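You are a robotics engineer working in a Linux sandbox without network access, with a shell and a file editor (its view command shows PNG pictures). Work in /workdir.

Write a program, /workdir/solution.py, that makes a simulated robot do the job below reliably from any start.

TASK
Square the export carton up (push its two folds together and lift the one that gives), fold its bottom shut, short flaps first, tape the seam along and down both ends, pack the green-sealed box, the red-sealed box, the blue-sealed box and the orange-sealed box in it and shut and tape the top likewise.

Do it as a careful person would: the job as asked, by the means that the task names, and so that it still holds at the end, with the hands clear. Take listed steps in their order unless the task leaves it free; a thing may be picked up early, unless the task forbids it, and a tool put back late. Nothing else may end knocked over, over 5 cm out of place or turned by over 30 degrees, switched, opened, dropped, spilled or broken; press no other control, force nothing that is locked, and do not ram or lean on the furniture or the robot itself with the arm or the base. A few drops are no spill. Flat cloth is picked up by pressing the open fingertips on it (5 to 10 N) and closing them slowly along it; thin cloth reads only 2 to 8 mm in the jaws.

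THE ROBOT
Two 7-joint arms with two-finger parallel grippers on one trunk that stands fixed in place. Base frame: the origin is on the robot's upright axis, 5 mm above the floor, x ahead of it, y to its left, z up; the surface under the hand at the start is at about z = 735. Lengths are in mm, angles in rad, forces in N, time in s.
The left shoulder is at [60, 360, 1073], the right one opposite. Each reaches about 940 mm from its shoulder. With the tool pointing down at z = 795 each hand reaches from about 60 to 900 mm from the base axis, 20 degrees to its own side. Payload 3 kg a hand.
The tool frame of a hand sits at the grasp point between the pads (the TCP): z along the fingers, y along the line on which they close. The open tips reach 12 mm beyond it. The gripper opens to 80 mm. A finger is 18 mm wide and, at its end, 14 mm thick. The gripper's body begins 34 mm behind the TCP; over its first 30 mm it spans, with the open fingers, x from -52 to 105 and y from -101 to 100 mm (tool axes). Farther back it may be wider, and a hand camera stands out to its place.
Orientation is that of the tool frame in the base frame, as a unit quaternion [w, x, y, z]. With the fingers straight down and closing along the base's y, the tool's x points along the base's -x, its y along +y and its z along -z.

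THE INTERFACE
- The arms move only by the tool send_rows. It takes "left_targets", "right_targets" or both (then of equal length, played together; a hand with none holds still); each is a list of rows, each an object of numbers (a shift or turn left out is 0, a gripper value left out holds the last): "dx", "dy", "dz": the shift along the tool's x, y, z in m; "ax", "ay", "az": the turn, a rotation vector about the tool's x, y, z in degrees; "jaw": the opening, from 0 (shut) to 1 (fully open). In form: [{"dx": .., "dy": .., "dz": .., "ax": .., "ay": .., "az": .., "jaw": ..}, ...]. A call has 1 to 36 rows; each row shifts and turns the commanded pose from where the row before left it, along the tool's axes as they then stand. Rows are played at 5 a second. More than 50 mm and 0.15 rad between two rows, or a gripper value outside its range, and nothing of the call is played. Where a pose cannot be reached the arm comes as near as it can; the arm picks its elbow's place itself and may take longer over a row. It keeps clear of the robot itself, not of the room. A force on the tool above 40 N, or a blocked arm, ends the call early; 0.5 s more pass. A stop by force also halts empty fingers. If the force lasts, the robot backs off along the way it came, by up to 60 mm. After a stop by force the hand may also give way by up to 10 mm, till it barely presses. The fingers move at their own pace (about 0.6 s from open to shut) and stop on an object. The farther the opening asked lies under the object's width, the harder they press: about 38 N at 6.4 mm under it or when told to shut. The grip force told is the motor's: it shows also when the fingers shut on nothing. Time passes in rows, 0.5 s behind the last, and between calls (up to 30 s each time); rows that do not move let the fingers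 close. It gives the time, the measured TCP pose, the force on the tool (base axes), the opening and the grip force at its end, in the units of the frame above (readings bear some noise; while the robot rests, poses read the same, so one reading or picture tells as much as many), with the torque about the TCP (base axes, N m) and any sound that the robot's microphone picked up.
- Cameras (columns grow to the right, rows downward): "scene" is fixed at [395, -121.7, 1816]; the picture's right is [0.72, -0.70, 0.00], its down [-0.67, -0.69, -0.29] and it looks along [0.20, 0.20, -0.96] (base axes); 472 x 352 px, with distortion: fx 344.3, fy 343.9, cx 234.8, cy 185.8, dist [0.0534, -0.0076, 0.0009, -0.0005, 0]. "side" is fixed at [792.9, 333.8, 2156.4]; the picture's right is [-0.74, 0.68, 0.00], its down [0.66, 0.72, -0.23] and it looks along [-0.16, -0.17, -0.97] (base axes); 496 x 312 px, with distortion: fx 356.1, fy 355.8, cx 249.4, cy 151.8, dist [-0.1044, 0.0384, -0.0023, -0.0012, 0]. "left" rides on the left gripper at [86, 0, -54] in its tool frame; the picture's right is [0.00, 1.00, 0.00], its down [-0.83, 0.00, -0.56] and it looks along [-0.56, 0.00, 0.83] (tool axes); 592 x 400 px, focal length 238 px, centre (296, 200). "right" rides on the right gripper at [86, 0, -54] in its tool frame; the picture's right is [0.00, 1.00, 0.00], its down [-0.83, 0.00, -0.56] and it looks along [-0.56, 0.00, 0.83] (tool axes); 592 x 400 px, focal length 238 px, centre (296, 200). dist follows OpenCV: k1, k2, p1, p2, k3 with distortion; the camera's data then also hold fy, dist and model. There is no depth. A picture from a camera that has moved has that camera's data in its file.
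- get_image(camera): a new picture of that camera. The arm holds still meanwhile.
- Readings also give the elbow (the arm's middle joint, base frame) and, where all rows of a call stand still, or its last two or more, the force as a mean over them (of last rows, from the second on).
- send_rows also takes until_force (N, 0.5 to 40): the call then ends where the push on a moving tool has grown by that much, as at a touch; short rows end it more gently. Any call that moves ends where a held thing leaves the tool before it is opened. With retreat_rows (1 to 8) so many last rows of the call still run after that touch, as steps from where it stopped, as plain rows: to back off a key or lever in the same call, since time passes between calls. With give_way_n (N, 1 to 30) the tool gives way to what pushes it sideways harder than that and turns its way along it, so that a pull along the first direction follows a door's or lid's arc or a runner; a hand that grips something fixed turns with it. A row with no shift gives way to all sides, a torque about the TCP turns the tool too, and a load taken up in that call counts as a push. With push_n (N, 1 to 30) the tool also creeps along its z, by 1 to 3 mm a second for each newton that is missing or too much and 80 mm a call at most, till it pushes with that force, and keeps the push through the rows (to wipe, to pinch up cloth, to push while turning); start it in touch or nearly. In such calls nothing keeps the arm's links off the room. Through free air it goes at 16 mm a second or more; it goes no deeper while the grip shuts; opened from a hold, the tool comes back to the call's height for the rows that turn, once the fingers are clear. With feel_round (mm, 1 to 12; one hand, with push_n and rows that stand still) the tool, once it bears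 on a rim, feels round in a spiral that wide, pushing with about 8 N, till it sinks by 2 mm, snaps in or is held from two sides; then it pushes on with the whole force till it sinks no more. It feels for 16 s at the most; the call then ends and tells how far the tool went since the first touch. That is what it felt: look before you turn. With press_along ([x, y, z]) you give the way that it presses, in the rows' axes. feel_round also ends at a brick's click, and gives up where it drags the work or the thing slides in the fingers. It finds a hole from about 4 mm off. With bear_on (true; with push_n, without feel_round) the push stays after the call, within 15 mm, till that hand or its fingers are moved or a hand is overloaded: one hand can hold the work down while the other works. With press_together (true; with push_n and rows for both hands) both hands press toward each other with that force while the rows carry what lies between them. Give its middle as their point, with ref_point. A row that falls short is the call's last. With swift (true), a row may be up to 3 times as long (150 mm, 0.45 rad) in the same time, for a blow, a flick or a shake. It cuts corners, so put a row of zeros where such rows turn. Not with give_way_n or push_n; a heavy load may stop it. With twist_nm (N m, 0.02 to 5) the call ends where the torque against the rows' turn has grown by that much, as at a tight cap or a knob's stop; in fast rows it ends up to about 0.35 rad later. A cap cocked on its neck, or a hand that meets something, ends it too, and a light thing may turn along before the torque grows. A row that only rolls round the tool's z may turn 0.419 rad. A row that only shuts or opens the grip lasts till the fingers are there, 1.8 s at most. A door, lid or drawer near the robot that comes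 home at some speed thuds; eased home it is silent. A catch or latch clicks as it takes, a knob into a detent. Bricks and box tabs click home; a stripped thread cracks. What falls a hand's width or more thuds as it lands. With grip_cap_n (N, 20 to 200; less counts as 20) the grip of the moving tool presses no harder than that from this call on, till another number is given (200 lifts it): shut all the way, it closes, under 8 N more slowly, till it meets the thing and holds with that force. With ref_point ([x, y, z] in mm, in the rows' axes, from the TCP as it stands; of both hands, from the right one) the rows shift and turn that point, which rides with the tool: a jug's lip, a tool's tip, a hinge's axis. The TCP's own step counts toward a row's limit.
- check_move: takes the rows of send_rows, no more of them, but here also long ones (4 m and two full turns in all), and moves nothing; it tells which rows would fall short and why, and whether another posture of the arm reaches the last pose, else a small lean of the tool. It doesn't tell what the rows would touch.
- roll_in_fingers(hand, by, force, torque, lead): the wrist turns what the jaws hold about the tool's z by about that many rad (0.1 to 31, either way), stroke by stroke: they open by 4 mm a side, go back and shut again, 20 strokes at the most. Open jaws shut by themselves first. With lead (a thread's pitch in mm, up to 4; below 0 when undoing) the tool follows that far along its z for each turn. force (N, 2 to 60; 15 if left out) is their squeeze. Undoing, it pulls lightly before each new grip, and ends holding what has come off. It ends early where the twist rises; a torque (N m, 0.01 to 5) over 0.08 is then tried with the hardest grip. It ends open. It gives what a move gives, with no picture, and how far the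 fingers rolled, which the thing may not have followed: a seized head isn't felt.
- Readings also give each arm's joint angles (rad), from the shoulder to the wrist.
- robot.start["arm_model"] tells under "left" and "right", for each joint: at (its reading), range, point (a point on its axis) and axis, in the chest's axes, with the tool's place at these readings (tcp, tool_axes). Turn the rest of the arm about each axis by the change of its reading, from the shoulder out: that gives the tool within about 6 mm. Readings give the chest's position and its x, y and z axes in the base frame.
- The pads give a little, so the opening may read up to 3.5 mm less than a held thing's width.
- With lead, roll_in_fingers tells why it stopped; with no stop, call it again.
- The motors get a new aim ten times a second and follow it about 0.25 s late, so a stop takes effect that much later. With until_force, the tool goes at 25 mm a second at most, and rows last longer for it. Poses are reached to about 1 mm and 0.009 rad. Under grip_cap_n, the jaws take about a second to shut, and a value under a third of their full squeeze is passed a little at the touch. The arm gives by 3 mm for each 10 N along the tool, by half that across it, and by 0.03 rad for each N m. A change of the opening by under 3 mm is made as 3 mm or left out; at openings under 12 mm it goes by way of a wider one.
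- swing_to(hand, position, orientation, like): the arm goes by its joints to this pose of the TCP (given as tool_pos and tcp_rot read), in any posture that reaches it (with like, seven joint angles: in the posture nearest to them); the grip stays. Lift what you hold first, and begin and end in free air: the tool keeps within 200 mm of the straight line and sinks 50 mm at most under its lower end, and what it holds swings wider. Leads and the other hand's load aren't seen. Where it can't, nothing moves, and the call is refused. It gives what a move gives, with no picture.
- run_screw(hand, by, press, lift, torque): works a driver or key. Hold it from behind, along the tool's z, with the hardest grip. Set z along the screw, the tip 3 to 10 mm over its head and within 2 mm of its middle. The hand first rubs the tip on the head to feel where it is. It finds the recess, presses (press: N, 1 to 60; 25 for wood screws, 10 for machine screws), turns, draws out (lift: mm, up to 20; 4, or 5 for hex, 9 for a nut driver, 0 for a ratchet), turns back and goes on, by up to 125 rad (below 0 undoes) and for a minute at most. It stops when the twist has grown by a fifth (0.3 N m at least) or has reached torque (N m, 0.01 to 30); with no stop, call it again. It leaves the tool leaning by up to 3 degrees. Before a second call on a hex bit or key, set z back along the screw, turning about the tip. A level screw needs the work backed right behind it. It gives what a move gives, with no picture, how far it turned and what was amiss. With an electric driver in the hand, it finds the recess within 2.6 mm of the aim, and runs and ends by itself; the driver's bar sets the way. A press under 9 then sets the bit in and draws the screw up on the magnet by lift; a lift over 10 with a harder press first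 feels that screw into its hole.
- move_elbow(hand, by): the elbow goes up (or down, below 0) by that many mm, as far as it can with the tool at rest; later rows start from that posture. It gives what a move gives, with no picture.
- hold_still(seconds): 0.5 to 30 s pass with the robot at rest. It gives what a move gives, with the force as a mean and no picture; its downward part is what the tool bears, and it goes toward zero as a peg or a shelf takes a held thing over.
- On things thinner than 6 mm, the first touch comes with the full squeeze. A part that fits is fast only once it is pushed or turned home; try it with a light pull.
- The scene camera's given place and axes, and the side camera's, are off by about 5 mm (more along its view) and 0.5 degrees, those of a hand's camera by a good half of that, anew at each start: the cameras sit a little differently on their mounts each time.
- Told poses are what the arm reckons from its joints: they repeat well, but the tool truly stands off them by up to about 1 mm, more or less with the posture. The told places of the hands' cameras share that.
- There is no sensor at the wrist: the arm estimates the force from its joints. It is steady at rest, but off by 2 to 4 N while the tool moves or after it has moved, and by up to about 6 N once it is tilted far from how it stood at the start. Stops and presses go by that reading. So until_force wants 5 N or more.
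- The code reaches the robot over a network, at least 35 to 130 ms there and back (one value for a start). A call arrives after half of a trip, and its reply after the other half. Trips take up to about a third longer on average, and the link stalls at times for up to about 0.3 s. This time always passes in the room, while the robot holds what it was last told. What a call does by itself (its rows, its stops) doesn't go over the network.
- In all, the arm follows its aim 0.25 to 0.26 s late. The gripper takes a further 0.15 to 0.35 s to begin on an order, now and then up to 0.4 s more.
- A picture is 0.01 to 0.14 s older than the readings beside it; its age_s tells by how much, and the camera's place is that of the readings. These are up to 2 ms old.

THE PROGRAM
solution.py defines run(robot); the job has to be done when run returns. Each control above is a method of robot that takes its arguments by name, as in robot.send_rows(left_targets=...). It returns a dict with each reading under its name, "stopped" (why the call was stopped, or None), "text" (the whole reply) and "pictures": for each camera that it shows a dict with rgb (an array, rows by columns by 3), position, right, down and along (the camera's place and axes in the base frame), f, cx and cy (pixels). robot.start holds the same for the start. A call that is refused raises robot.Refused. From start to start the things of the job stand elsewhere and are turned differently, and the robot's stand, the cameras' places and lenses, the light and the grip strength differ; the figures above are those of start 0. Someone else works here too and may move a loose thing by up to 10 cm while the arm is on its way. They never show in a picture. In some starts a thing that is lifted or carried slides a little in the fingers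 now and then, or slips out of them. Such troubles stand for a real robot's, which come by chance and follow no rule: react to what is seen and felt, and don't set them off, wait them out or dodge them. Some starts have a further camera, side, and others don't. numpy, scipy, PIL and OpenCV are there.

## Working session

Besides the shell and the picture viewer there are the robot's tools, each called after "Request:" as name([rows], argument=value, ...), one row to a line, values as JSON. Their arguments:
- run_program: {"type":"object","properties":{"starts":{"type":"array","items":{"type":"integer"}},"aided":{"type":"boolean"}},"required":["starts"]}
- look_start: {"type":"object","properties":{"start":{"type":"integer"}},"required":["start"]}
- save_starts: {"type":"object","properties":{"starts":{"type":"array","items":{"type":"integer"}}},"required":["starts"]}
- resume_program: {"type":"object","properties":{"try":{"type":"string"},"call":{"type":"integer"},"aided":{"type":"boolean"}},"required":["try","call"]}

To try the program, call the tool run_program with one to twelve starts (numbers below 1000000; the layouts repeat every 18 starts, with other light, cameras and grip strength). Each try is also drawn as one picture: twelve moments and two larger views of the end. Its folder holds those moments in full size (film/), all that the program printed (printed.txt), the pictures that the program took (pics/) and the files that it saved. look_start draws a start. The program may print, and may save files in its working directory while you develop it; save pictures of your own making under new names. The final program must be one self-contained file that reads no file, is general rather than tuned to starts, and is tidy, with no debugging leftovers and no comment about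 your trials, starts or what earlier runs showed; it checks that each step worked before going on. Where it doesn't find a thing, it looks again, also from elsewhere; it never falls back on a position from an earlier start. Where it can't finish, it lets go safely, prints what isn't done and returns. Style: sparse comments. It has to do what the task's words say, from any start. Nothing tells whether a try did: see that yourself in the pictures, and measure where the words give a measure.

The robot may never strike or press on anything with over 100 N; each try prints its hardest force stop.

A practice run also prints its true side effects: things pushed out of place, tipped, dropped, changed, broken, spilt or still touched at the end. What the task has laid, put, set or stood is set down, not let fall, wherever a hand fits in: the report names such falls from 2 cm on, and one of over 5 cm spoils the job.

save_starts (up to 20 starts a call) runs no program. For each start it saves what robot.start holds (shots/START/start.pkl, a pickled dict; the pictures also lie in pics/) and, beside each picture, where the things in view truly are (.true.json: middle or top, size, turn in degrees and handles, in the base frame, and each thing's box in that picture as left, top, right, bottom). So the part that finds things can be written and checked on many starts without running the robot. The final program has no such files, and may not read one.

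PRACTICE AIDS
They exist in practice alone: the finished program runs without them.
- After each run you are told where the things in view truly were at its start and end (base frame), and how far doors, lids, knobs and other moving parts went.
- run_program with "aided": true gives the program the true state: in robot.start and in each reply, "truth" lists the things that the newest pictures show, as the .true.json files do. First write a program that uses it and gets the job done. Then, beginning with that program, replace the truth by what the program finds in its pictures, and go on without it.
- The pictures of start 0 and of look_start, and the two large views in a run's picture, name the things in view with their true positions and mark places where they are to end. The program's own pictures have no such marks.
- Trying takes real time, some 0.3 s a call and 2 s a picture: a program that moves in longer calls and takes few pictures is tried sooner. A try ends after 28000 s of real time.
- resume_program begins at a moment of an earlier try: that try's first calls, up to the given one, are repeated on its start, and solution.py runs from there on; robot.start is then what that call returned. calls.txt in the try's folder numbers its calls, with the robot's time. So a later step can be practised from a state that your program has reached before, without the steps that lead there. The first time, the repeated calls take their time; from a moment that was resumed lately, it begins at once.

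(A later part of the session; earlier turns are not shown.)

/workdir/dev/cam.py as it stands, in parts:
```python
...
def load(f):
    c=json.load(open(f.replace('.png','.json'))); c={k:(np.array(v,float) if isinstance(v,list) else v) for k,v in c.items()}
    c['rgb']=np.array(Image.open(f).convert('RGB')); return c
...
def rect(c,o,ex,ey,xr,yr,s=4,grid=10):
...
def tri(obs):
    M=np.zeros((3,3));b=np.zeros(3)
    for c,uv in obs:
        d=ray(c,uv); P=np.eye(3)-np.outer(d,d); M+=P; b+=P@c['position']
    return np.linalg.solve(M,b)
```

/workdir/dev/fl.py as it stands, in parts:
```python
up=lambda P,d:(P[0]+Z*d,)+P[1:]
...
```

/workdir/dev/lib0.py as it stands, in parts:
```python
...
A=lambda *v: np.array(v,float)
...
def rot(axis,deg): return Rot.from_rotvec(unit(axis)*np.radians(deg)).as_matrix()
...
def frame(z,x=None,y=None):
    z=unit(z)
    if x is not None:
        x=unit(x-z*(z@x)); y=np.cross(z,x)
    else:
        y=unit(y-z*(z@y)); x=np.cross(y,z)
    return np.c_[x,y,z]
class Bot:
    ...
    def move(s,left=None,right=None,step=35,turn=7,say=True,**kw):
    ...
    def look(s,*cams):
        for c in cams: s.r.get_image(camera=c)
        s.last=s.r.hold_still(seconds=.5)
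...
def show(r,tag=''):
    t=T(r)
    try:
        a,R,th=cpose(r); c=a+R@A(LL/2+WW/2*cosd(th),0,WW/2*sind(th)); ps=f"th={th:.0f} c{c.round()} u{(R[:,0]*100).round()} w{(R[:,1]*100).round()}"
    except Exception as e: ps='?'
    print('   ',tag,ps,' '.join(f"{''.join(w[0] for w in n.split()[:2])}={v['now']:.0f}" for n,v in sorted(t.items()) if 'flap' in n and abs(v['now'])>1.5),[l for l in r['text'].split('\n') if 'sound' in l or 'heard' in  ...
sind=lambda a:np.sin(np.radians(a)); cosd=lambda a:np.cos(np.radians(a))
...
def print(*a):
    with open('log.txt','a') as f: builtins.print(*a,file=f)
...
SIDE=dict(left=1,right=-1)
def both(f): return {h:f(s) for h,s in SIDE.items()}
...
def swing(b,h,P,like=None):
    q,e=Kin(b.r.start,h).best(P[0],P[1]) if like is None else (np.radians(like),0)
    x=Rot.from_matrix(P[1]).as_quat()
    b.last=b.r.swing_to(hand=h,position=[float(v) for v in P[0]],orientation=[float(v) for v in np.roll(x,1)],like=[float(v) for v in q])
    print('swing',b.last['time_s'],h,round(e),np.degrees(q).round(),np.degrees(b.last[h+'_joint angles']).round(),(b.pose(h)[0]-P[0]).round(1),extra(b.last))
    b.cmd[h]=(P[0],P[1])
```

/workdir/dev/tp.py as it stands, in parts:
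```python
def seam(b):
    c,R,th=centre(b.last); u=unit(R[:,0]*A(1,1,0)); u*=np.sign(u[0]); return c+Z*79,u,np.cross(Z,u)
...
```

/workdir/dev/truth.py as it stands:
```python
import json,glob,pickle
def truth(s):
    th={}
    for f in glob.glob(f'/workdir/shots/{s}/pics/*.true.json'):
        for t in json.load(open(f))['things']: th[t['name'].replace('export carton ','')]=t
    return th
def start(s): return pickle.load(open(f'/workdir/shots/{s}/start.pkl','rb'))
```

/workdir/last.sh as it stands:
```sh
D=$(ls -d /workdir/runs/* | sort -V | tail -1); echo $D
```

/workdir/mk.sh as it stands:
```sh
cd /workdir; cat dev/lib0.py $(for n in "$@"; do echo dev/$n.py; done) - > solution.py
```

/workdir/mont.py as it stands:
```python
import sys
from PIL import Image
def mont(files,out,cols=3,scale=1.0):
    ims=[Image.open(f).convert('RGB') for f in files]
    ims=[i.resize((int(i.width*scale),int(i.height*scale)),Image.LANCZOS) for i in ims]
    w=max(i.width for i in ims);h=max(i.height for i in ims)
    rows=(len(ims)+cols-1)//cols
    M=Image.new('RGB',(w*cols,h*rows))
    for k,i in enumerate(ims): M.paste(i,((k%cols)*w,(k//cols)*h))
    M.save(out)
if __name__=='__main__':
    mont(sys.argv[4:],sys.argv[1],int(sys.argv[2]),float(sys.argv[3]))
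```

View /workdir/v/a.png

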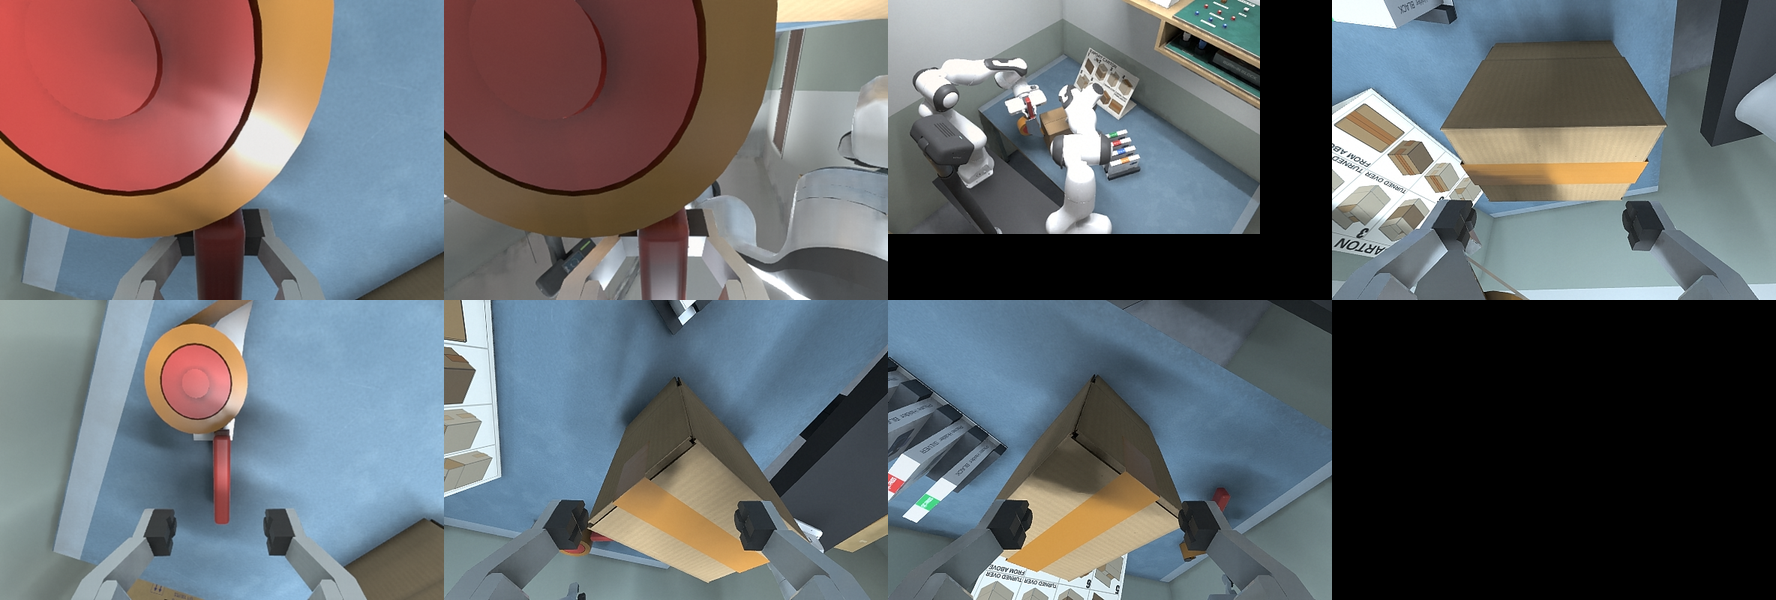

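```bash
cd /workdir; cat > /tmp/r.py <<'E'
import sys,glob; sys.path.insert(0,'dev')
from cam import *
f=sorted(glob.glob('runs/038_start5/pics/*.png'))
s=np.array([.906,-.423,0]); v=np.array([.423,.906,0]); Z=np.array([0,0,1.])
o=np.array([488,105,968.])
ims=[rect(load(f[i]),o+k*s*108.2,k*v,Z,(-90,90),(-110,20),s=3) for i,k in((-2,1),(-1,-1))]
Image.fromarray(np.hstack(ims)).save('v/b.png')
E
python3 /tmp/r.py
cat > dev/ov.py <<'E'
def quarter(robot,b,c0,c1,s,v,lift,way=1,phi=42,sq=5):
    def P(k,c,psi,gap):
        e=rot(v,psi)@Z; R=frame(-k*v*cosd(phi)-e*sind(phi),x=-e)
        return (c+k*v*(78.25+gap)-R@A(9,0,12),R,80)
    a0=-45*way
    b.move(**both(lambda k:[up(P(k,c0,a0,30),60),P(k,c0,a0,15)]),step=20)
    b.move(**both(lambda k:P(k,c0,a0,-sq)),step=4); show(b.last,'sq')
    b.move(**both(lambda k:P(k,c0+Z*15,a0,-sq)),step=4); show(b.last,'up')
    for t in(.25,.5,.75,1):
        ts=np.linspace(t-.25,t,5)[1:]
        b.move(**both(lambda k:[P(k,c0+(c1-c0)*q+Z*(15+lift*sind(180*q)),a0+90*way*q,-sq) for q in ts]),step=10,turn=3); show(b.last,t)
    b.move(**both(lambda k:P(k,c1-Z,-a0,-sq)),step=3); show(b.last,'down')
    b.move(**both(lambda k:P(k,c1,-a0,15)),step=4); show(b.last,'free')
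    b.move(**both(lambda k:up(P(k,c1,-a0,30),60)),step=20)
    for h in SIDE: print(np.degrees(b.last[h+'_joint angles']),b.last[h+'_elbow'])
    return P
E
bash mk.sh fl tp ov <<'E'
def main(robot,b):
    top,s,v=seam(b); z0=739.3; c=top*A(1,1,0)+Z*z0
    b.move(left=(b.cmd['left'][0]+Z*150-Y*100,None),right=(top+Z*120-v*200,None))
    for h,k in SIDE.items(): swing(b,h,(top+Z*80+k*v*160,frame(-k*v-Z,x=k*v)))
    quarter(robot,b,c+Z*131,c+Z*108.3,s,v,55)
    quarter(robot,b,c+Z*108.3,c+Z*98,s,v,55)
    b.move(**both(lambda k:(top+Z*80+k*v*160,frame(-k*v*.3-Z,x=k*v))))
    b.look('left','right'); show(b.last)
E
```

```text
(no output)
```

Request:
resume_program(try="038_start5", call=146, aided=true)

```text
start 5: the program ran to its end; ended at 385 s after 10 calls; force stops 1, the hardest at 40 N; side effects: ship is still touched; ship back is still touched; picture: runs/039_start5/film.png
truly, at the start (base frame, mm): green-sealed box middle [642.0, -141.0, 806.0], turned 147.0 degrees; export carton inside top [571.0, 281.0, 817.0], turned -101.0 degrees; red-sealed box middle [608.0, -188.0, 806.0], turned 147.0 degrees; blue-sealed box middle [578.0, -238.0, 806.0], turned 147.0 degrees; orange-sealed box middle [545.0, -285.0, 806.0], turned 147.0 degrees; export carton left wall middle [645.0, 298.0, 747.0], turned to 2.0 degrees (shut 90.0, open 0.0); export carton left bottom flap middle [537.0, 318.0, 747.0], turned to 0.0 degrees (shut 90.0, open 0.0); ribbed foam stand middle [594.0, -214.0, 756.0], turned 147.0 degrees; export carton front bottom flap middle [528.0, 289.0, 741.0], turned to 0.0 degrees (shut 90.0, open 0.0); export carton back wall middle [612.0, 121.0, 750.0], turned to 178.0 degrees (shut 90.0, open 0.0); export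 carton left top flap middle [753.0, 278.0, 747.0], turned to 0.0 degrees (shut 90.0, open 0.0); export carton back bottom flap middle [500.0, 142.0, 750.0], turned to 0.0 degrees (shut 90.0, open 0.0); export carton front top flap middle [752.0, 248.0, 741.0], turned to 0.0 degrees (shut 90.0, open 0.0); export carton right wall middle [607.0, 92.0, 743.0], turned to 2.0 degrees (shut 90.0, open 0.0); export carton right bottom flap middle [499.0, 112.0, 743.0], turned to -0.0 degrees (shut 90.0, open 0.0); export carton back top flap middle [724.0, 101.0, 750.0], turned to 0.0 degrees (shut 90.0, open 0.0)
truly, at the end (base frame, mm): export carton middle [457.0, 38.0, 890.0], turned -25.0 degrees; green-sealed box middle [642.0, -141.0, 806.0], turned 147.0 degrees; export carton inside top [489.0, 108.0, 960.0], turned -25.0 degrees; red-sealed box middle [608.0, -188.0, 806.0], turned 147.0 degrees; blue-sealed box middle [578.0, -238.0, 806.0], turned 147.0 degrees; orange-sealed box middle [545.0, -285.0, 806.0], turned 147.0 degrees; export carton back wall middle [522.0, 178.0, 890.0], turned to 90.2 degrees (shut 90.0, open 0.0); export carton back bottom flap middle [506.0, 143.0, 966.0], turned to 90.2 degrees (shut 90.0, open 0.0); export carton front bottom flap middle [473.0, 73.0, 966.0], turned to 90.3 degrees (shut 90.0, open 0.0); export carton left bottom flap middle [427.0, 137.0, 962.0], turned to 90.0 degrees (shut 90.0, open 0.0); export carton right bottom flap middle [552.0, 79.0, 962.0], turned to 90.0 degrees (shut 90.0, open 0.0); export carton front top flap middle [457.0, 38.0, 777.0], turned to 0.3 degrees (shut 90.0, open 0.0); export carton back top flap middle [521.0, 177.0, 777.0], turned to 0.9 degrees (shut 90.0, open 0.0); export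 carton left wall middle [392.0, 153.0, 890.0], turned to 89.8 degrees (shut 90.0, open 0.0); export carton right wall middle [586.0, 63.0, 890.0], turned to 89.8 degrees (shut 90.0, open 0.0); export carton left top flap middle [393.0, 152.0, 781.0], turned to 1.3 degrees (shut 90.0, open 0.0)
truly, parts that move: export carton left wall turns from 90 (shut) to 0 (open) degrees: 2 at the start, 2 to 89.9 on the way, 89.8 at the end; export carton left bottom flap turns from 90 (shut) to 0 (open) degrees: 0 at the start, 0 to 90 on the way, 90 at the end; export carton front bottom flap turns from 90 (shut) to 0 (open) degrees: 0 at the start, 0 to 90.3 on the way, 90.3 at the end; export carton back wall turns from 90 (shut) to 0 (open) degrees: 178 at the start, 90.1 to 178 on the way, 90.2 at the end; export carton left top flap turns from 90 (shut) to 0 (open) degrees: 0 at the start, 0 to 1.4 on the way, 1.3 at the end; export carton back bottom flap turns from 90 (shut) to 0 (open) degrees: 0 at the start, 0 to 90.3 on the way, 90.2 at the end; export carton front top flap turns from 90 (shut) to 0 (open) degrees: 0 at the start, 0 to 0.3 on the way, 0.3 at the end; export carton right wall turns from 90 (shut) to 0 (open) degrees: 2 at the start, 2 to 89.9 on the way, 89.8 at the end
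```

```bash
cd /workdir; D=$(bash last.sh); cat $D/log.txt | cut -c1-220; tail -1 $D/calls.txt; tail -5 $D/printed.txt
```

```text
t 370.8 l e[1 0 0] F[0 1 0] w50.0 | r e[-1 -1  0] F[-1  2  1] w79.5 
swing 372.7 left 0 [  -2.    6.    0.  117.   39.   83. -131.] [  -8.    6.    6.  117.   39.   83. -131.] [ 0.3 -0.7  0.5] []
swing 376.1 right 0 [ 44. -19.   1. 152.  77.  14. -90.] [ 45. -19.   1. 152.  76.  14. -89.] [-0.   0.3  0.2] []
t 380.6 l e[0 0 0] F[3 2 0] w79.9 | r e[ 0 -1  1] F[-2  3 -2] w79.5 
t 382.1 l e[ 8 18  2] F[19 34  0] w79.9 | r e[ -2 -16   1] F[-16 -31  -2] w79.5 
    sq th=90 c[489. 108. 891.] u[ 91. -42.  -0.] w[  -0.    1. -100.] bb=90 fb=90 rb=90 
t 383.6 l e[ 8 18  2] F[19 33 -1] w79.9 | r e[ -2 -16   1] F[-17 -32  -2] w79.5 
    up th=90 c[489. 108. 891.] u[ 91. -42.  -0.] w[   0.    1. -100.] bb=90 fb=90 rb=90 
t 384.9 l e[  5  20 -21] F[ 5  4 -1] w79.9 | r e[ -5 -15 -23] F[-4 -2 -3] w79.5 stopped in row 4 (left hand): the force on the tool passed its limit at 40 N (th
    HALT th=90 c[489. 108. 891.] u[ 91. -42.  -0.] w[  -0.    0. -100.] bb=90 fb=90 rb=90 
156 385.2 s get_image
```

View /workdir/v/b.png

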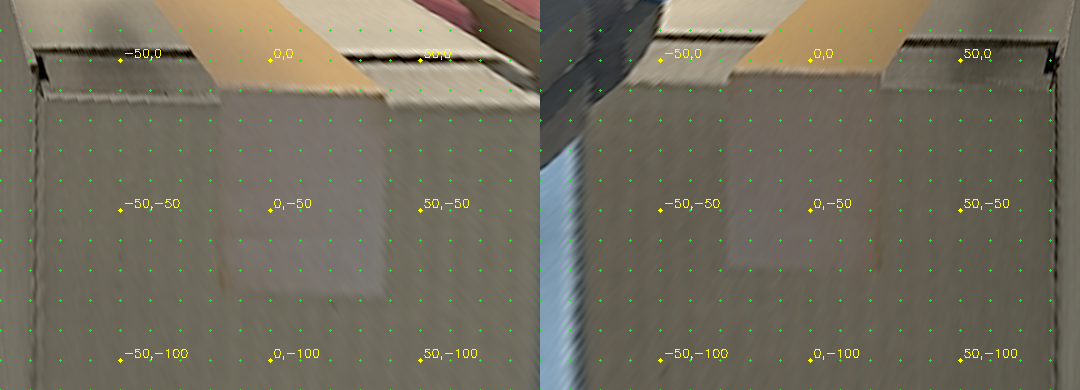

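```bash
cd /workdir; sed -i 's/-R@A(9,0,12),R,80)/-R@A(-9,0,12),R,80)/; s/phi=42/phi=36/' dev/ov.py
bash mk.sh fl tp ov <<'E'
def main(robot,b):
    top,s,v=seam(b); z0=739.3; c=top*A(1,1,0)+Z*z0
    b.move(left=(b.cmd['left'][0]+Z*150-Y*100,None),right=(top+Z*120-v*200,None))
    for h,k in SIDE.items(): swing(b,h,(top+Z*80+k*v*160,frame(-k*v-Z,x=k*v)))
    b.look('side')
    quarter(robot,b,c+Z*131,c+Z*108.3,s,v,55)
    quarter(robot,b,c+Z*108.3,c+Z*98,s,v,55)
    b.move(**both(lambda k:(top+Z*80+k*v*160,frame(-k*v*.3-Z,x=k*v))))
    b.look('left','right'); show(b.last)
E
```

```text
(no output)
```

Request:
resume_program(try="038_start5", call=146, aided=true)

```text
start 5: the program ran to its end; ended at 384 s after 9 calls; force stops 0; side effects: none; picture: runs/040_start5/film.png
truly, at the start (base frame, mm): green-sealed box middle [642.0, -141.0, 806.0], turned 147.0 degrees; export carton inside top [571.0, 281.0, 817.0], turned -101.0 degrees; red-sealed box middle [608.0, -188.0, 806.0], turned 147.0 degrees; blue-sealed box middle [578.0, -238.0, 806.0], turned 147.0 degrees; orange-sealed box middle [545.0, -285.0, 806.0], turned 147.0 degrees; export carton left wall middle [645.0, 298.0, 747.0], turned to 2.0 degrees (shut 90.0, open 0.0); export carton left bottom flap middle [537.0, 318.0, 747.0], turned to 0.0 degrees (shut 90.0, open 0.0); ribbed foam stand middle [594.0, -214.0, 756.0], turned 147.0 degrees; export carton front bottom flap middle [528.0, 289.0, 741.0], turned to 0.0 degrees (shut 90.0, open 0.0); export carton back wall middle [612.0, 121.0, 750.0], turned to 178.0 degrees (shut 90.0, open 0.0); export carton left top flap middle [753.0, 278.0, 747.0], turned to 0.0 degrees (shut 90.0, open 0.0); export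 carton back bottom flap middle [500.0, 142.0, 750.0], turned to 0.0 degrees (shut 90.0, open 0.0); export carton front top flap middle [752.0, 248.0, 741.0], turned to 0.0 degrees (shut 90.0, open 0.0); export carton right wall middle [607.0, 92.0, 743.0], turned to 2.0 degrees (shut 90.0, open 0.0); export carton right bottom flap middle [499.0, 112.0, 743.0], turned to -0.0 degrees (shut 90.0, open 0.0); export carton back top flap middle [724.0, 101.0, 750.0], turned to 0.0 degrees (shut 90.0, open 0.0)
truly, at the end (base frame, mm): export carton middle [455.0, 36.0, 890.0], turned -25.0 degrees; green-sealed box middle [642.0, -141.0, 806.0], turned 147.0 degrees; export carton inside top [488.0, 106.0, 960.0], turned -25.0 degrees; red-sealed box middle [608.0, -188.0, 806.0], turned 147.0 degrees; blue-sealed box middle [578.0, -238.0, 806.0], turned 147.0 degrees; orange-sealed box middle [545.0, -285.0, 806.0], turned 147.0 degrees; export carton back wall middle [521.0, 175.0, 890.0], turned to 90.2 degrees (shut 90.0, open 0.0); export carton back bottom flap middle [505.0, 141.0, 966.0], turned to 90.3 degrees (shut 90.0, open 0.0); export carton front bottom flap middle [471.0, 71.0, 966.0], turned to 90.3 degrees (shut 90.0, open 0.0); export carton left bottom flap middle [426.0, 135.0, 962.0], turned to 90.0 degrees (shut 90.0, open 0.0); export carton right bottom flap middle [550.0, 77.0, 962.0], turned to 90.0 degrees (shut 90.0, open 0.0); export carton back top flap middle [521.0, 175.0, 777.0], turned to 1.0 degrees (shut 90.0, open 0.0); export carton front top flap middle [455.0, 37.0, 777.0], turned to 1.6 degrees (shut 90.0, open 0.0); export carton left wall middle [391.0, 151.0, 890.0], turned to 89.8 degrees (shut 90.0, open 0.0); export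 carton right wall middle [585.0, 60.0, 890.0], turned to 89.8 degrees (shut 90.0, open 0.0); export carton left top flap middle [392.0, 151.0, 781.0], turned to 1.3 degrees (shut 90.0, open 0.0)
truly, parts that move: export carton left wall turns from 90 (shut) to 0 (open) degrees: 2 at the start, 2 to 89.8 on the way, 89.8 at the end; export carton left bottom flap turns from 90 (shut) to 0 (open) degrees: 0 at the start, 0 to 90 on the way, 90 at the end; export carton front bottom flap turns from 90 (shut) to 0 (open) degrees: 0 at the start, 0 to 90.3 on the way, 90.3 at the end; export carton back wall turns from 90 (shut) to 0 (open) degrees: 178 at the start, 90.2 to 178 on the way, 90.2 at the end; export carton left top flap turns from 90 (shut) to 0 (open) degrees: 0 at the start, 0 to 1.3 on the way, 1.3 at the end; export carton back bottom flap turns from 90 (shut) to 0 (open) degrees: 0 at the start, 0 to 90.3 on the way, 90.3 at the end; export carton front top flap turns from 90 (shut) to 0 (open) degrees: 0 at the start, 0 to 1.6 on the way, 1.6 at the end; export carton right wall turns from 90 (shut) to 0 (open) degrees: 2 at the start, 2 to 89.8 on the way, 89.8 at the end
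```

```bash
cd /workdir; D=$(bash last.sh); cat $D/log.txt | cut -c1-220; tail -1 $D/calls.txt; tail -5 $D/printed.txt
```

```text
t 371.5 l e[0 1 0] F[0 1 0] w50.0 | r e[-1  1  0] F[0 0 1] w79.5 
swing 374.2 left 0 [  -2.    6.    0.  117.   39.   83. -131.] [  -8.    6.    6.  118.   39.   83. -131.] [-0.1  0.1 -0.3] []
swing 378.4 right 0 [ 45. -19.   1. 152.  77.  14. -90.] [ 46. -19.  -0. 152.  76.  14. -89.] [0.4 0.3 0.6] []
t 383.5 l e[ 6 14 60] F[4 1 1] w79.9 | r e[ -7 -15  63] F[-2  2 -2] w79.5  right hand out of reach, approached as far as the arm can: row 7 (row 7: the arm would meet the robot's body; short by 3.0 mm and 0.017 rad)
SHORT left [539.6 217.2 930.2] [533.7 203.3 870.1] [  -4.7   12.9    2.9  135.    76.1   69.  -196.4]
    HALT th=90 c[488. 106. 890.] u[ 91. -42.  -0.] w[  -0.    0. -100.] bb=90 fb=90 ft=2 lb=90 rb=90 
155 383.8 s get_image
```

```bash
cd /workdir; cat > /tmp/r.py <<'E'
import sys,glob; sys.path.insert(0,'dev')
from cam import *
P='runs/033_start5/pics/'
l,sc,sd=load(P+'160_left.png'),load(P+'161_scene.png'),load(P+'162_side.png')
print(tri([(l,(445,196)),(sc,(45,258))]))
from truth import *
s=start(5); m=s['arm_model']['right']
for k in m: print(k,np.round(m[k],2).tolist())
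E
python3 /tmp/r.py; ls runs/040_start5/film; python3 mont.py v/a.png 3 1 runs/040_start5/film/0[05]*.png runs/040_start5/film/11*.png
```

```text
[-211.79749583   -6.8985864   700.1619736 ]
at [0.14, -0.22, 0.13, 2.22, 0.03, 1.14, 0.25]
range [[-2.86, 2.86], [-1.73, 1.73], [-2.86, 2.86], [0.1, 3.04], [-2.86, 2.86], [-0.58, 3.12], [-3.65, 2.08]]
point [[60.0, -360.0, 0.0], [60.0, -360.0, 0.0], [-8.0, -369.8, 308.4], [69.6, -348.2, 326.2], [439.7, -249.8, 239.2], [439.7, -249.8, 239.2], [524.7, -227.9, 132.0]]
axis [[0.0, 0.0, 1.0], [-0.14, 0.99, 0.0], [-0.22, -0.03, 0.98], [-0.26, 0.96, -0.03], [0.88, 0.23, -0.42], [-0.25, 0.97, -0.0], [-0.0, -0.0, -1.0]]
00_368s.png
01_368s.png
02_368s.png
03_384s.png
04_384s.png
05_384s.png
06_384s.png
07_384s.png
08_384s.png
09_384s.png
10_384s.png
11_384s.pngTraceback (most recent call last):
  File "/tmp/r.py", line 8, in <module>
    for k in m: print(k,np.round(m[k],2).tolist())
                        ~~~~~~~~^^^^^^^^
    return _wrapfunc(a, 'round', decimals=decimals, out=out)
    return _wrapit(obj, method, *args, **kwds)
    result = getattr(arr, method)(*args, **kwds)
numpy._core._exceptions._UFuncOutputCastingError: Cannot cast ufunc 'multiply' output from dtype('float64') to dtype('bool') with casting rule 'same_kind'
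```

View /workdir/v/a.png

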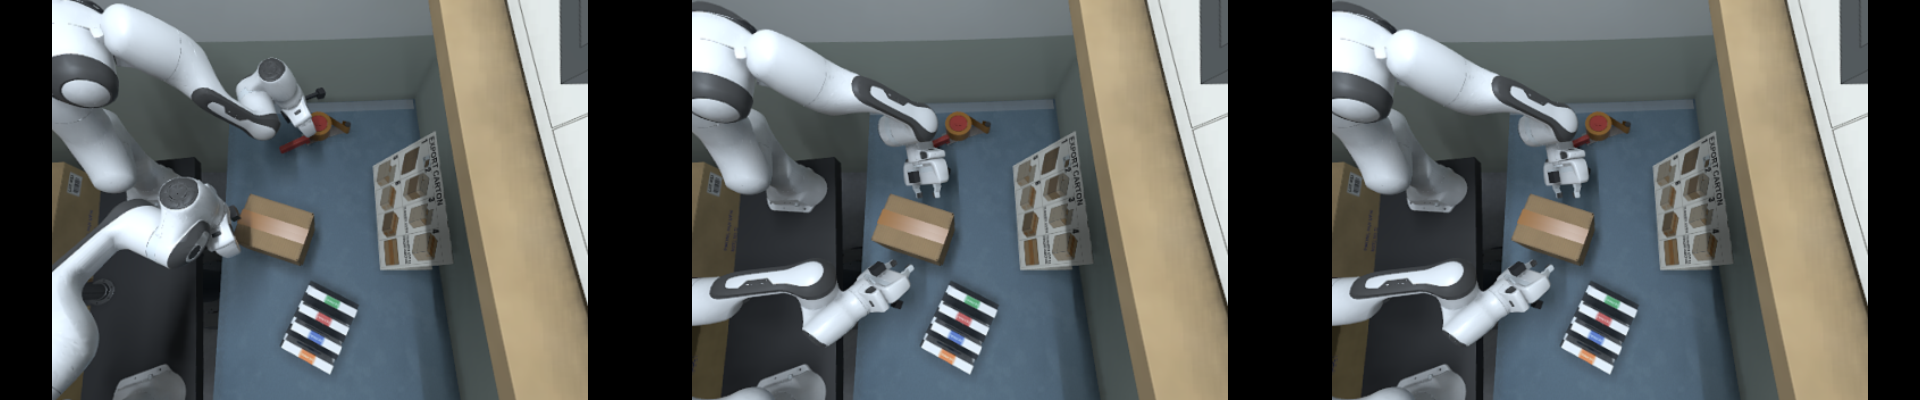

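```bash
cd /workdir; ls; ls dev runs | head -100; cat mk.sh last.sh; cat dev/lib0.py
```

```text
crop.py
dev
last.sh
mk.sh
mont.py
pics
runs
shots
solution.py
start0
v
dev:
cam.py
fl.py
kin.py
lay.py
lib0.py
ov.py
sq.py
su.py
tp.py
truth.py
tu.py

runs:
002_start0
003_start5
004_start5
005_start5
006_start5
007_start5
008_start5
009_start5
010_start5
011_start5
012_start5
013_start5
014_start5
015_start5
016_start5
017_start5
018_start5
019_start5
020_start5
021_start5
022_start5
023_start5
024_start5
025_start5
026_start5
027_start5
028_start5
029_start5
030_start5
031_start5
032_start5
033_start5
034_start5
035_start5
036_start5
037_start5
038_start5
039_start5
040_start5
cd /workdir; cat dev/lib0.py $(for n in "$@"; do echo dev/$n.py; done) - > solution.py
D=$(ls -d /workdir/runs/* | sort -V | tail -1); echo $D
import numpy as np, cv2, json, pickle
from scipy.spatial.transform import Rotation as Rot
np.set_printoptions(precision=1,suppress=True,linewidth=200)
A=lambda *v: np.array(v,float)
def unit(v):
    v=np.asarray(v,float); return v/np.linalg.norm(v)
def rot(axis,deg): return Rot.from_rotvec(unit(axis)*np.radians(deg)).as_matrix()
X,Y,Z=np.eye(3)
DOWN=np.diag([-1.,1,-1])
def quat(q): return Rot.from_quat([q[1],q[2],q[3],q[0]]).as_matrix()
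def frame(z,x=None,y=None):
    z=unit(z)
    if x is not None:
        x=unit(x-z*(z@x)); y=np.cross(z,x)
    else:
        y=unit(y-z*(z@y)); x=np.cross(y,z)
    return np.c_[x,y,z]
class Bot:
    def __init__(s,robot):
        s.r=robot; s.last=robot.start; s.cmd={}; s.jaw={}
        s.sync()
    def pose(s,h): return np.array(s.last[h+'_tool_pos'],float),quat(s.last[h+'_tcp_rot'])
    def force(s,h): return np.array(s.last[h+'_force'],float)
    def sync(s):
        for h in('left','right'): s.cmd[h]=s.pose(h)
    def rows(s,h,poses):
        p,R=s.cmd[h]; out=[]
        for w in poses:
            d=R.T@(w[0]-p)/1000; a=np.degrees(Rot.from_matrix(R.T@w[1]).as_rotvec())
            r=dict(dx=d[0],dy=d[1],dz=d[2],ax=a[0],ay=a[1],az=a[2])
            if len(w)>2 and w[2] is not None: r['jaw']=w[2]/80
            out.append({k:float(v) for k,v in r.items()}); p,R=w[0],w[1]
        return out
    def move(s,left=None,right=None,step=35,turn=7,say=True,**kw):
        ways={h:(w if isinstance(w,list) else [w]) for h,w in(('left',left),('right',right)) if w is not None}
        n=max(len(w) for w in ways.values())
        cur={h:s.cmd[h] for h in ways}; path={h:[] for h in ways}; q7={h:s.last[h+'_joint angles'][6] for h in ways}
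        for i in range(n):
            tg={}
            k=1
            for h,w in ways.items():
                t=w[min(i,len(w)-1)]
                p=cur[h][0] if t[0] is None else np.asarray(t[0],float); R=cur[h][1] if t[1] is None else t[1]
                D=cur[h][1].T@R; ax=np.cross(Z,D[:,2]); rv=ax/max(np.linalg.norm(ax),1e-9)*np.arctan2(np.linalg.norm(ax),D[2,2])
                tw=(Rot.from_rotvec(-rv)*Rot.from_matrix(D)).as_rotvec()[2]
                if abs(tw)>1 and abs(q7[h]-tw+.785)>np.pi: tw-=2*np.pi*np.sign(tw)
                rv[2]=tw; q7[h]-=tw
                tg[h]=(p,R,rv,t[2] if len(t)>2 else None)
                k=max(k,int(np.ceil(np.linalg.norm(p-cur[h][0])/step-1e-6)),int(np.ceil(np.degrees(np.linalg.norm(rv))/turn-1e-6)))
            for h,(p,R,rv,j) in tg.items():
                for m in range(1,k+1):
                    path[h].append((cur[h][0]+(p-cur[h][0])*m/k,cur[h][1]@(Rot.from_rotvec(rv*A(1,1,0)*m/k)*Rot.from_rotvec(rv*Z*m/k)).as_matrix(),j))
                cur[h]=(p,R)
        N=len(next(iter(path.values())))
        i=0
        while i<N:
            a={h+'_targets':s.rows(h,path[h][i:i+36]) for h in path}
            s.last=s.r.send_rows(**a,**kw); st=s.last['stopped'] or ''
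            for h in path: s.cmd[h]=path[h][min(i+36,N)-1][:2]
            ex=[l for l in extra(s.last) if l and l not in st and st not in l or l and not st]
            if say or st or ex:
                print('t',s.last['time_s'],' | '.join(f"{h[0]} e{(s.pose(h)[0]-s.cmd[h][0]).round().astype(int)} F{s.force(h).round().astype(int)} w{s.last[h+'_gripper_width']}" for h in path),st[:80],*[l[:300] for l in ex])
            if st:
                for h in path: s.cmd[h]=s.pose(h)
                if 'left the tool' in st:
                    i+=int(st.split()[3]); continue
                if 'passed its limit' in st or 'block' in st: s.sync(); raise Halt(st)
                break
            for h in path:
                if np.linalg.norm(s.pose(h)[0]-s.cmd[h][0])>8+.6*np.linalg.norm(s.force(h)): print('SHORT',h,s.pose(h)[0],s.cmd[h][0],np.degrees(s.last[h+'_joint angles'])); s.sync(); raise Halt('short')
            i+=36
        return s.last
    def check(s,**w):
        r=s.r.check_move(**{h+'_targets':s.rows(h,v) for h,v in w.items()}); print('CHECK',r['text'][:600]); return r
    def look(s,*cams):
        for c in cams: s.r.get_image(camera=c)
        s.last=s.r.hold_still(seconds=.5)
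class Halt(Exception): pass
def run(robot):
    b=Bot(robot)
    try: main(robot,b)
    except Halt as e:
        show(b.last,'HALT')
        for c in('left','right','scene'): robot.get_image(camera=c)
CAM=A(86,0,-54); CAL=unit(A(-.56,0,.83))
def view(target,direction,dist,xhint):
    d=unit(direction); 
    y=unit(np.cross(d,xhint)); R=frame(d,y=y)@rot(Y,np.degrees(np.arcsin(.56)))
    return (np.asarray(target)-d*dist-R@CAM,R)
def T(r): return {t['name'].replace('export carton ',''):t for t in r.get('truth',[])}
def show(r,tag=''):
    t=T(r)
    try:
        a,R,th=cpose(r); c=a+R@A(LL/2+WW/2*cosd(th),0,WW/2*sind(th)); ps=f"th={th:.0f} c{c.round()} u{(R[:,0]*100).round()} w{(R[:,1]*100).round()}"
    except Exception as e: ps='?'
    print('   ',tag,ps,' '.join(f"{''.join(w[0] for w in n.split()[:2])}={v['now']:.0f}" for n,v in sorted(t.items()) if 'flap' in n and abs(v['now'])>1.5),[l for l in r['text'].split('\n') if 'sound' in l or 'heard' in l] or '')
sind=lambda a:np.sin(np.radians(a)); cosd=lambda a:np.cos(np.radians(a))
def extra(r):
    ks=('time_s','left_','right_','chest','stops so','left joints allow','right joints allow')
    return [l for l in r['text'].split('\n') if not l.startswith(ks)]
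ROLLER=A(141.5,-50.5,0); GRIP=A(-40,-17.5,0)
def gunpose(p,s,beta,tilt=16):
    xg=-(s*cosd(beta)+Z*sind(beta)); zg=np.cross(Z,s); G=np.c_[xg,np.cross(zg,xg),zg]
    return (p+G@(GRIP-ROLLER),G@frame(A(sind(tilt),0,-cosd(tilt)),x=X))
import builtins
def print(*a):
    with open('log.txt','a') as f: builtins.print(*a,file=f)
from scipy.optimize import least_squares
LL,WW=209.5,149.5
def cpose(r):
    t=T(r); th=None
    for n in('left wall','right wall','back wall'):
        if n in t: th=t[n]['now'] if n!='back wall' else 180-t[n]['now']
    d=A(WW*cosd(th),0,WW*sind(th)); C=A(LL,0,0)
    M={'left wall':d,'back wall':C+d,'right wall':C}
    for e,s in(('top',1),('bottom',-1)):
        M.update({f'front {e} flap':C/2+s*75.5*Y,f'back {e} flap':C/2+d+s*75.5*Y,f'left {e} flap':d/2+s*72*Y,f'right {e} flap':C+d/2+s*72*Y})
    a=np.array([M[n] for n in M if n in t]); q=np.array([t[n]['pivot'] for n in M if n in t])
    R=Rot.align_vectors(q-q.mean(0),a-a.mean(0))[0].as_matrix()
    return q.mean(0)-R@a.mean(0),R,th

def centre(r):
    a,R,th=cpose(r); return a+R@A(LL/2+WW/2*cosd(th),0,WW/2*sind(th)),R,th
SIDE=dict(left=1,right=-1)
def both(f): return {h:f(s) for h,s in SIDE.items()}
class Kin:
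    def __init__(s,start,h):
        m=start['arm_model'][h]; c=np.array(start['chest position']); s.at=A(*m['at']); s.rng=np.array(m['range'])
        s.pt=np.array(m['point'])+c; s.ax=np.array([unit(j) for j in m['axis']]); s.tcp=np.array(m['tcp'])+c; s.R=np.array(m['tool_axes']).T
    def fk(s,q):
        R=np.eye(3);t=np.zeros(3);P=[];W=[]
        for p,a,r in zip(s.pt,s.ax,Rot.from_rotvec(s.ax*(q-s.at)[:,None]).as_matrix()):
            P.append(R@p+t);W.append(R@a); t=t+R@(p-r@p); R=R@r
        return R@s.tcp+t,R@s.R,np.array(P),np.array(W)
    def ik(s,p,R,q,n=40):
        mid=s.rng.mean(1); half=(s.rng[:,1]-s.rng[:,0])/2
        for i in range(n):
            t,r,P,W=s.fk(q); e=np.r_[(p-t)/300,Rot.from_matrix(R@r.T).as_rotvec()]
            J=np.r_[np.cross(W,t-P).T/300,W.T]; Ji=J.T@np.linalg.inv(J@J.T+1e-3*np.eye(6))
            d=Ji@e-(np.eye(7)-Ji@J)@(((q-mid)/half)**7*.3+q*A(0,0,.1,0,.03,0,0))*(i<n-6)
            q=np.clip(q+d*min(1,.4/max(abs(d).max(),1e-9)),s.rng[:,0],s.rng[:,1])
        return q,np.linalg.norm(e)*300
    def best(s,p,R):
        c=[s.ik(p,R,A(0,0,0,2,0,1,k)) for k in(-2.8,-.8,1.2)]
        return min(c,key=lambda v:v[1]+abs(v[0][2])+.3*abs(v[0][4])+.3*abs(v[0][6]+.785))
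def swing(b,h,P,like=None):
    q,e=Kin(b.r.start,h).best(P[0],P[1]) if like is None else (np.radians(like),0)
    x=Rot.from_matrix(P[1]).as_quat()
    b.last=b.r.swing_to(hand=h,position=[float(v) for v in P[0]],orientation=[float(v) for v in np.roll(x,1)],like=[float(v) for v in q])
    print('swing',b.last['time_s'],h,round(e),np.degrees(q).round(),np.degrees(b.last[h+'_joint angles']).round(),(b.pose(h)[0]-P[0]).round(1),extra(b.last))
    b.cmd[h]=(P[0],P[1])
```

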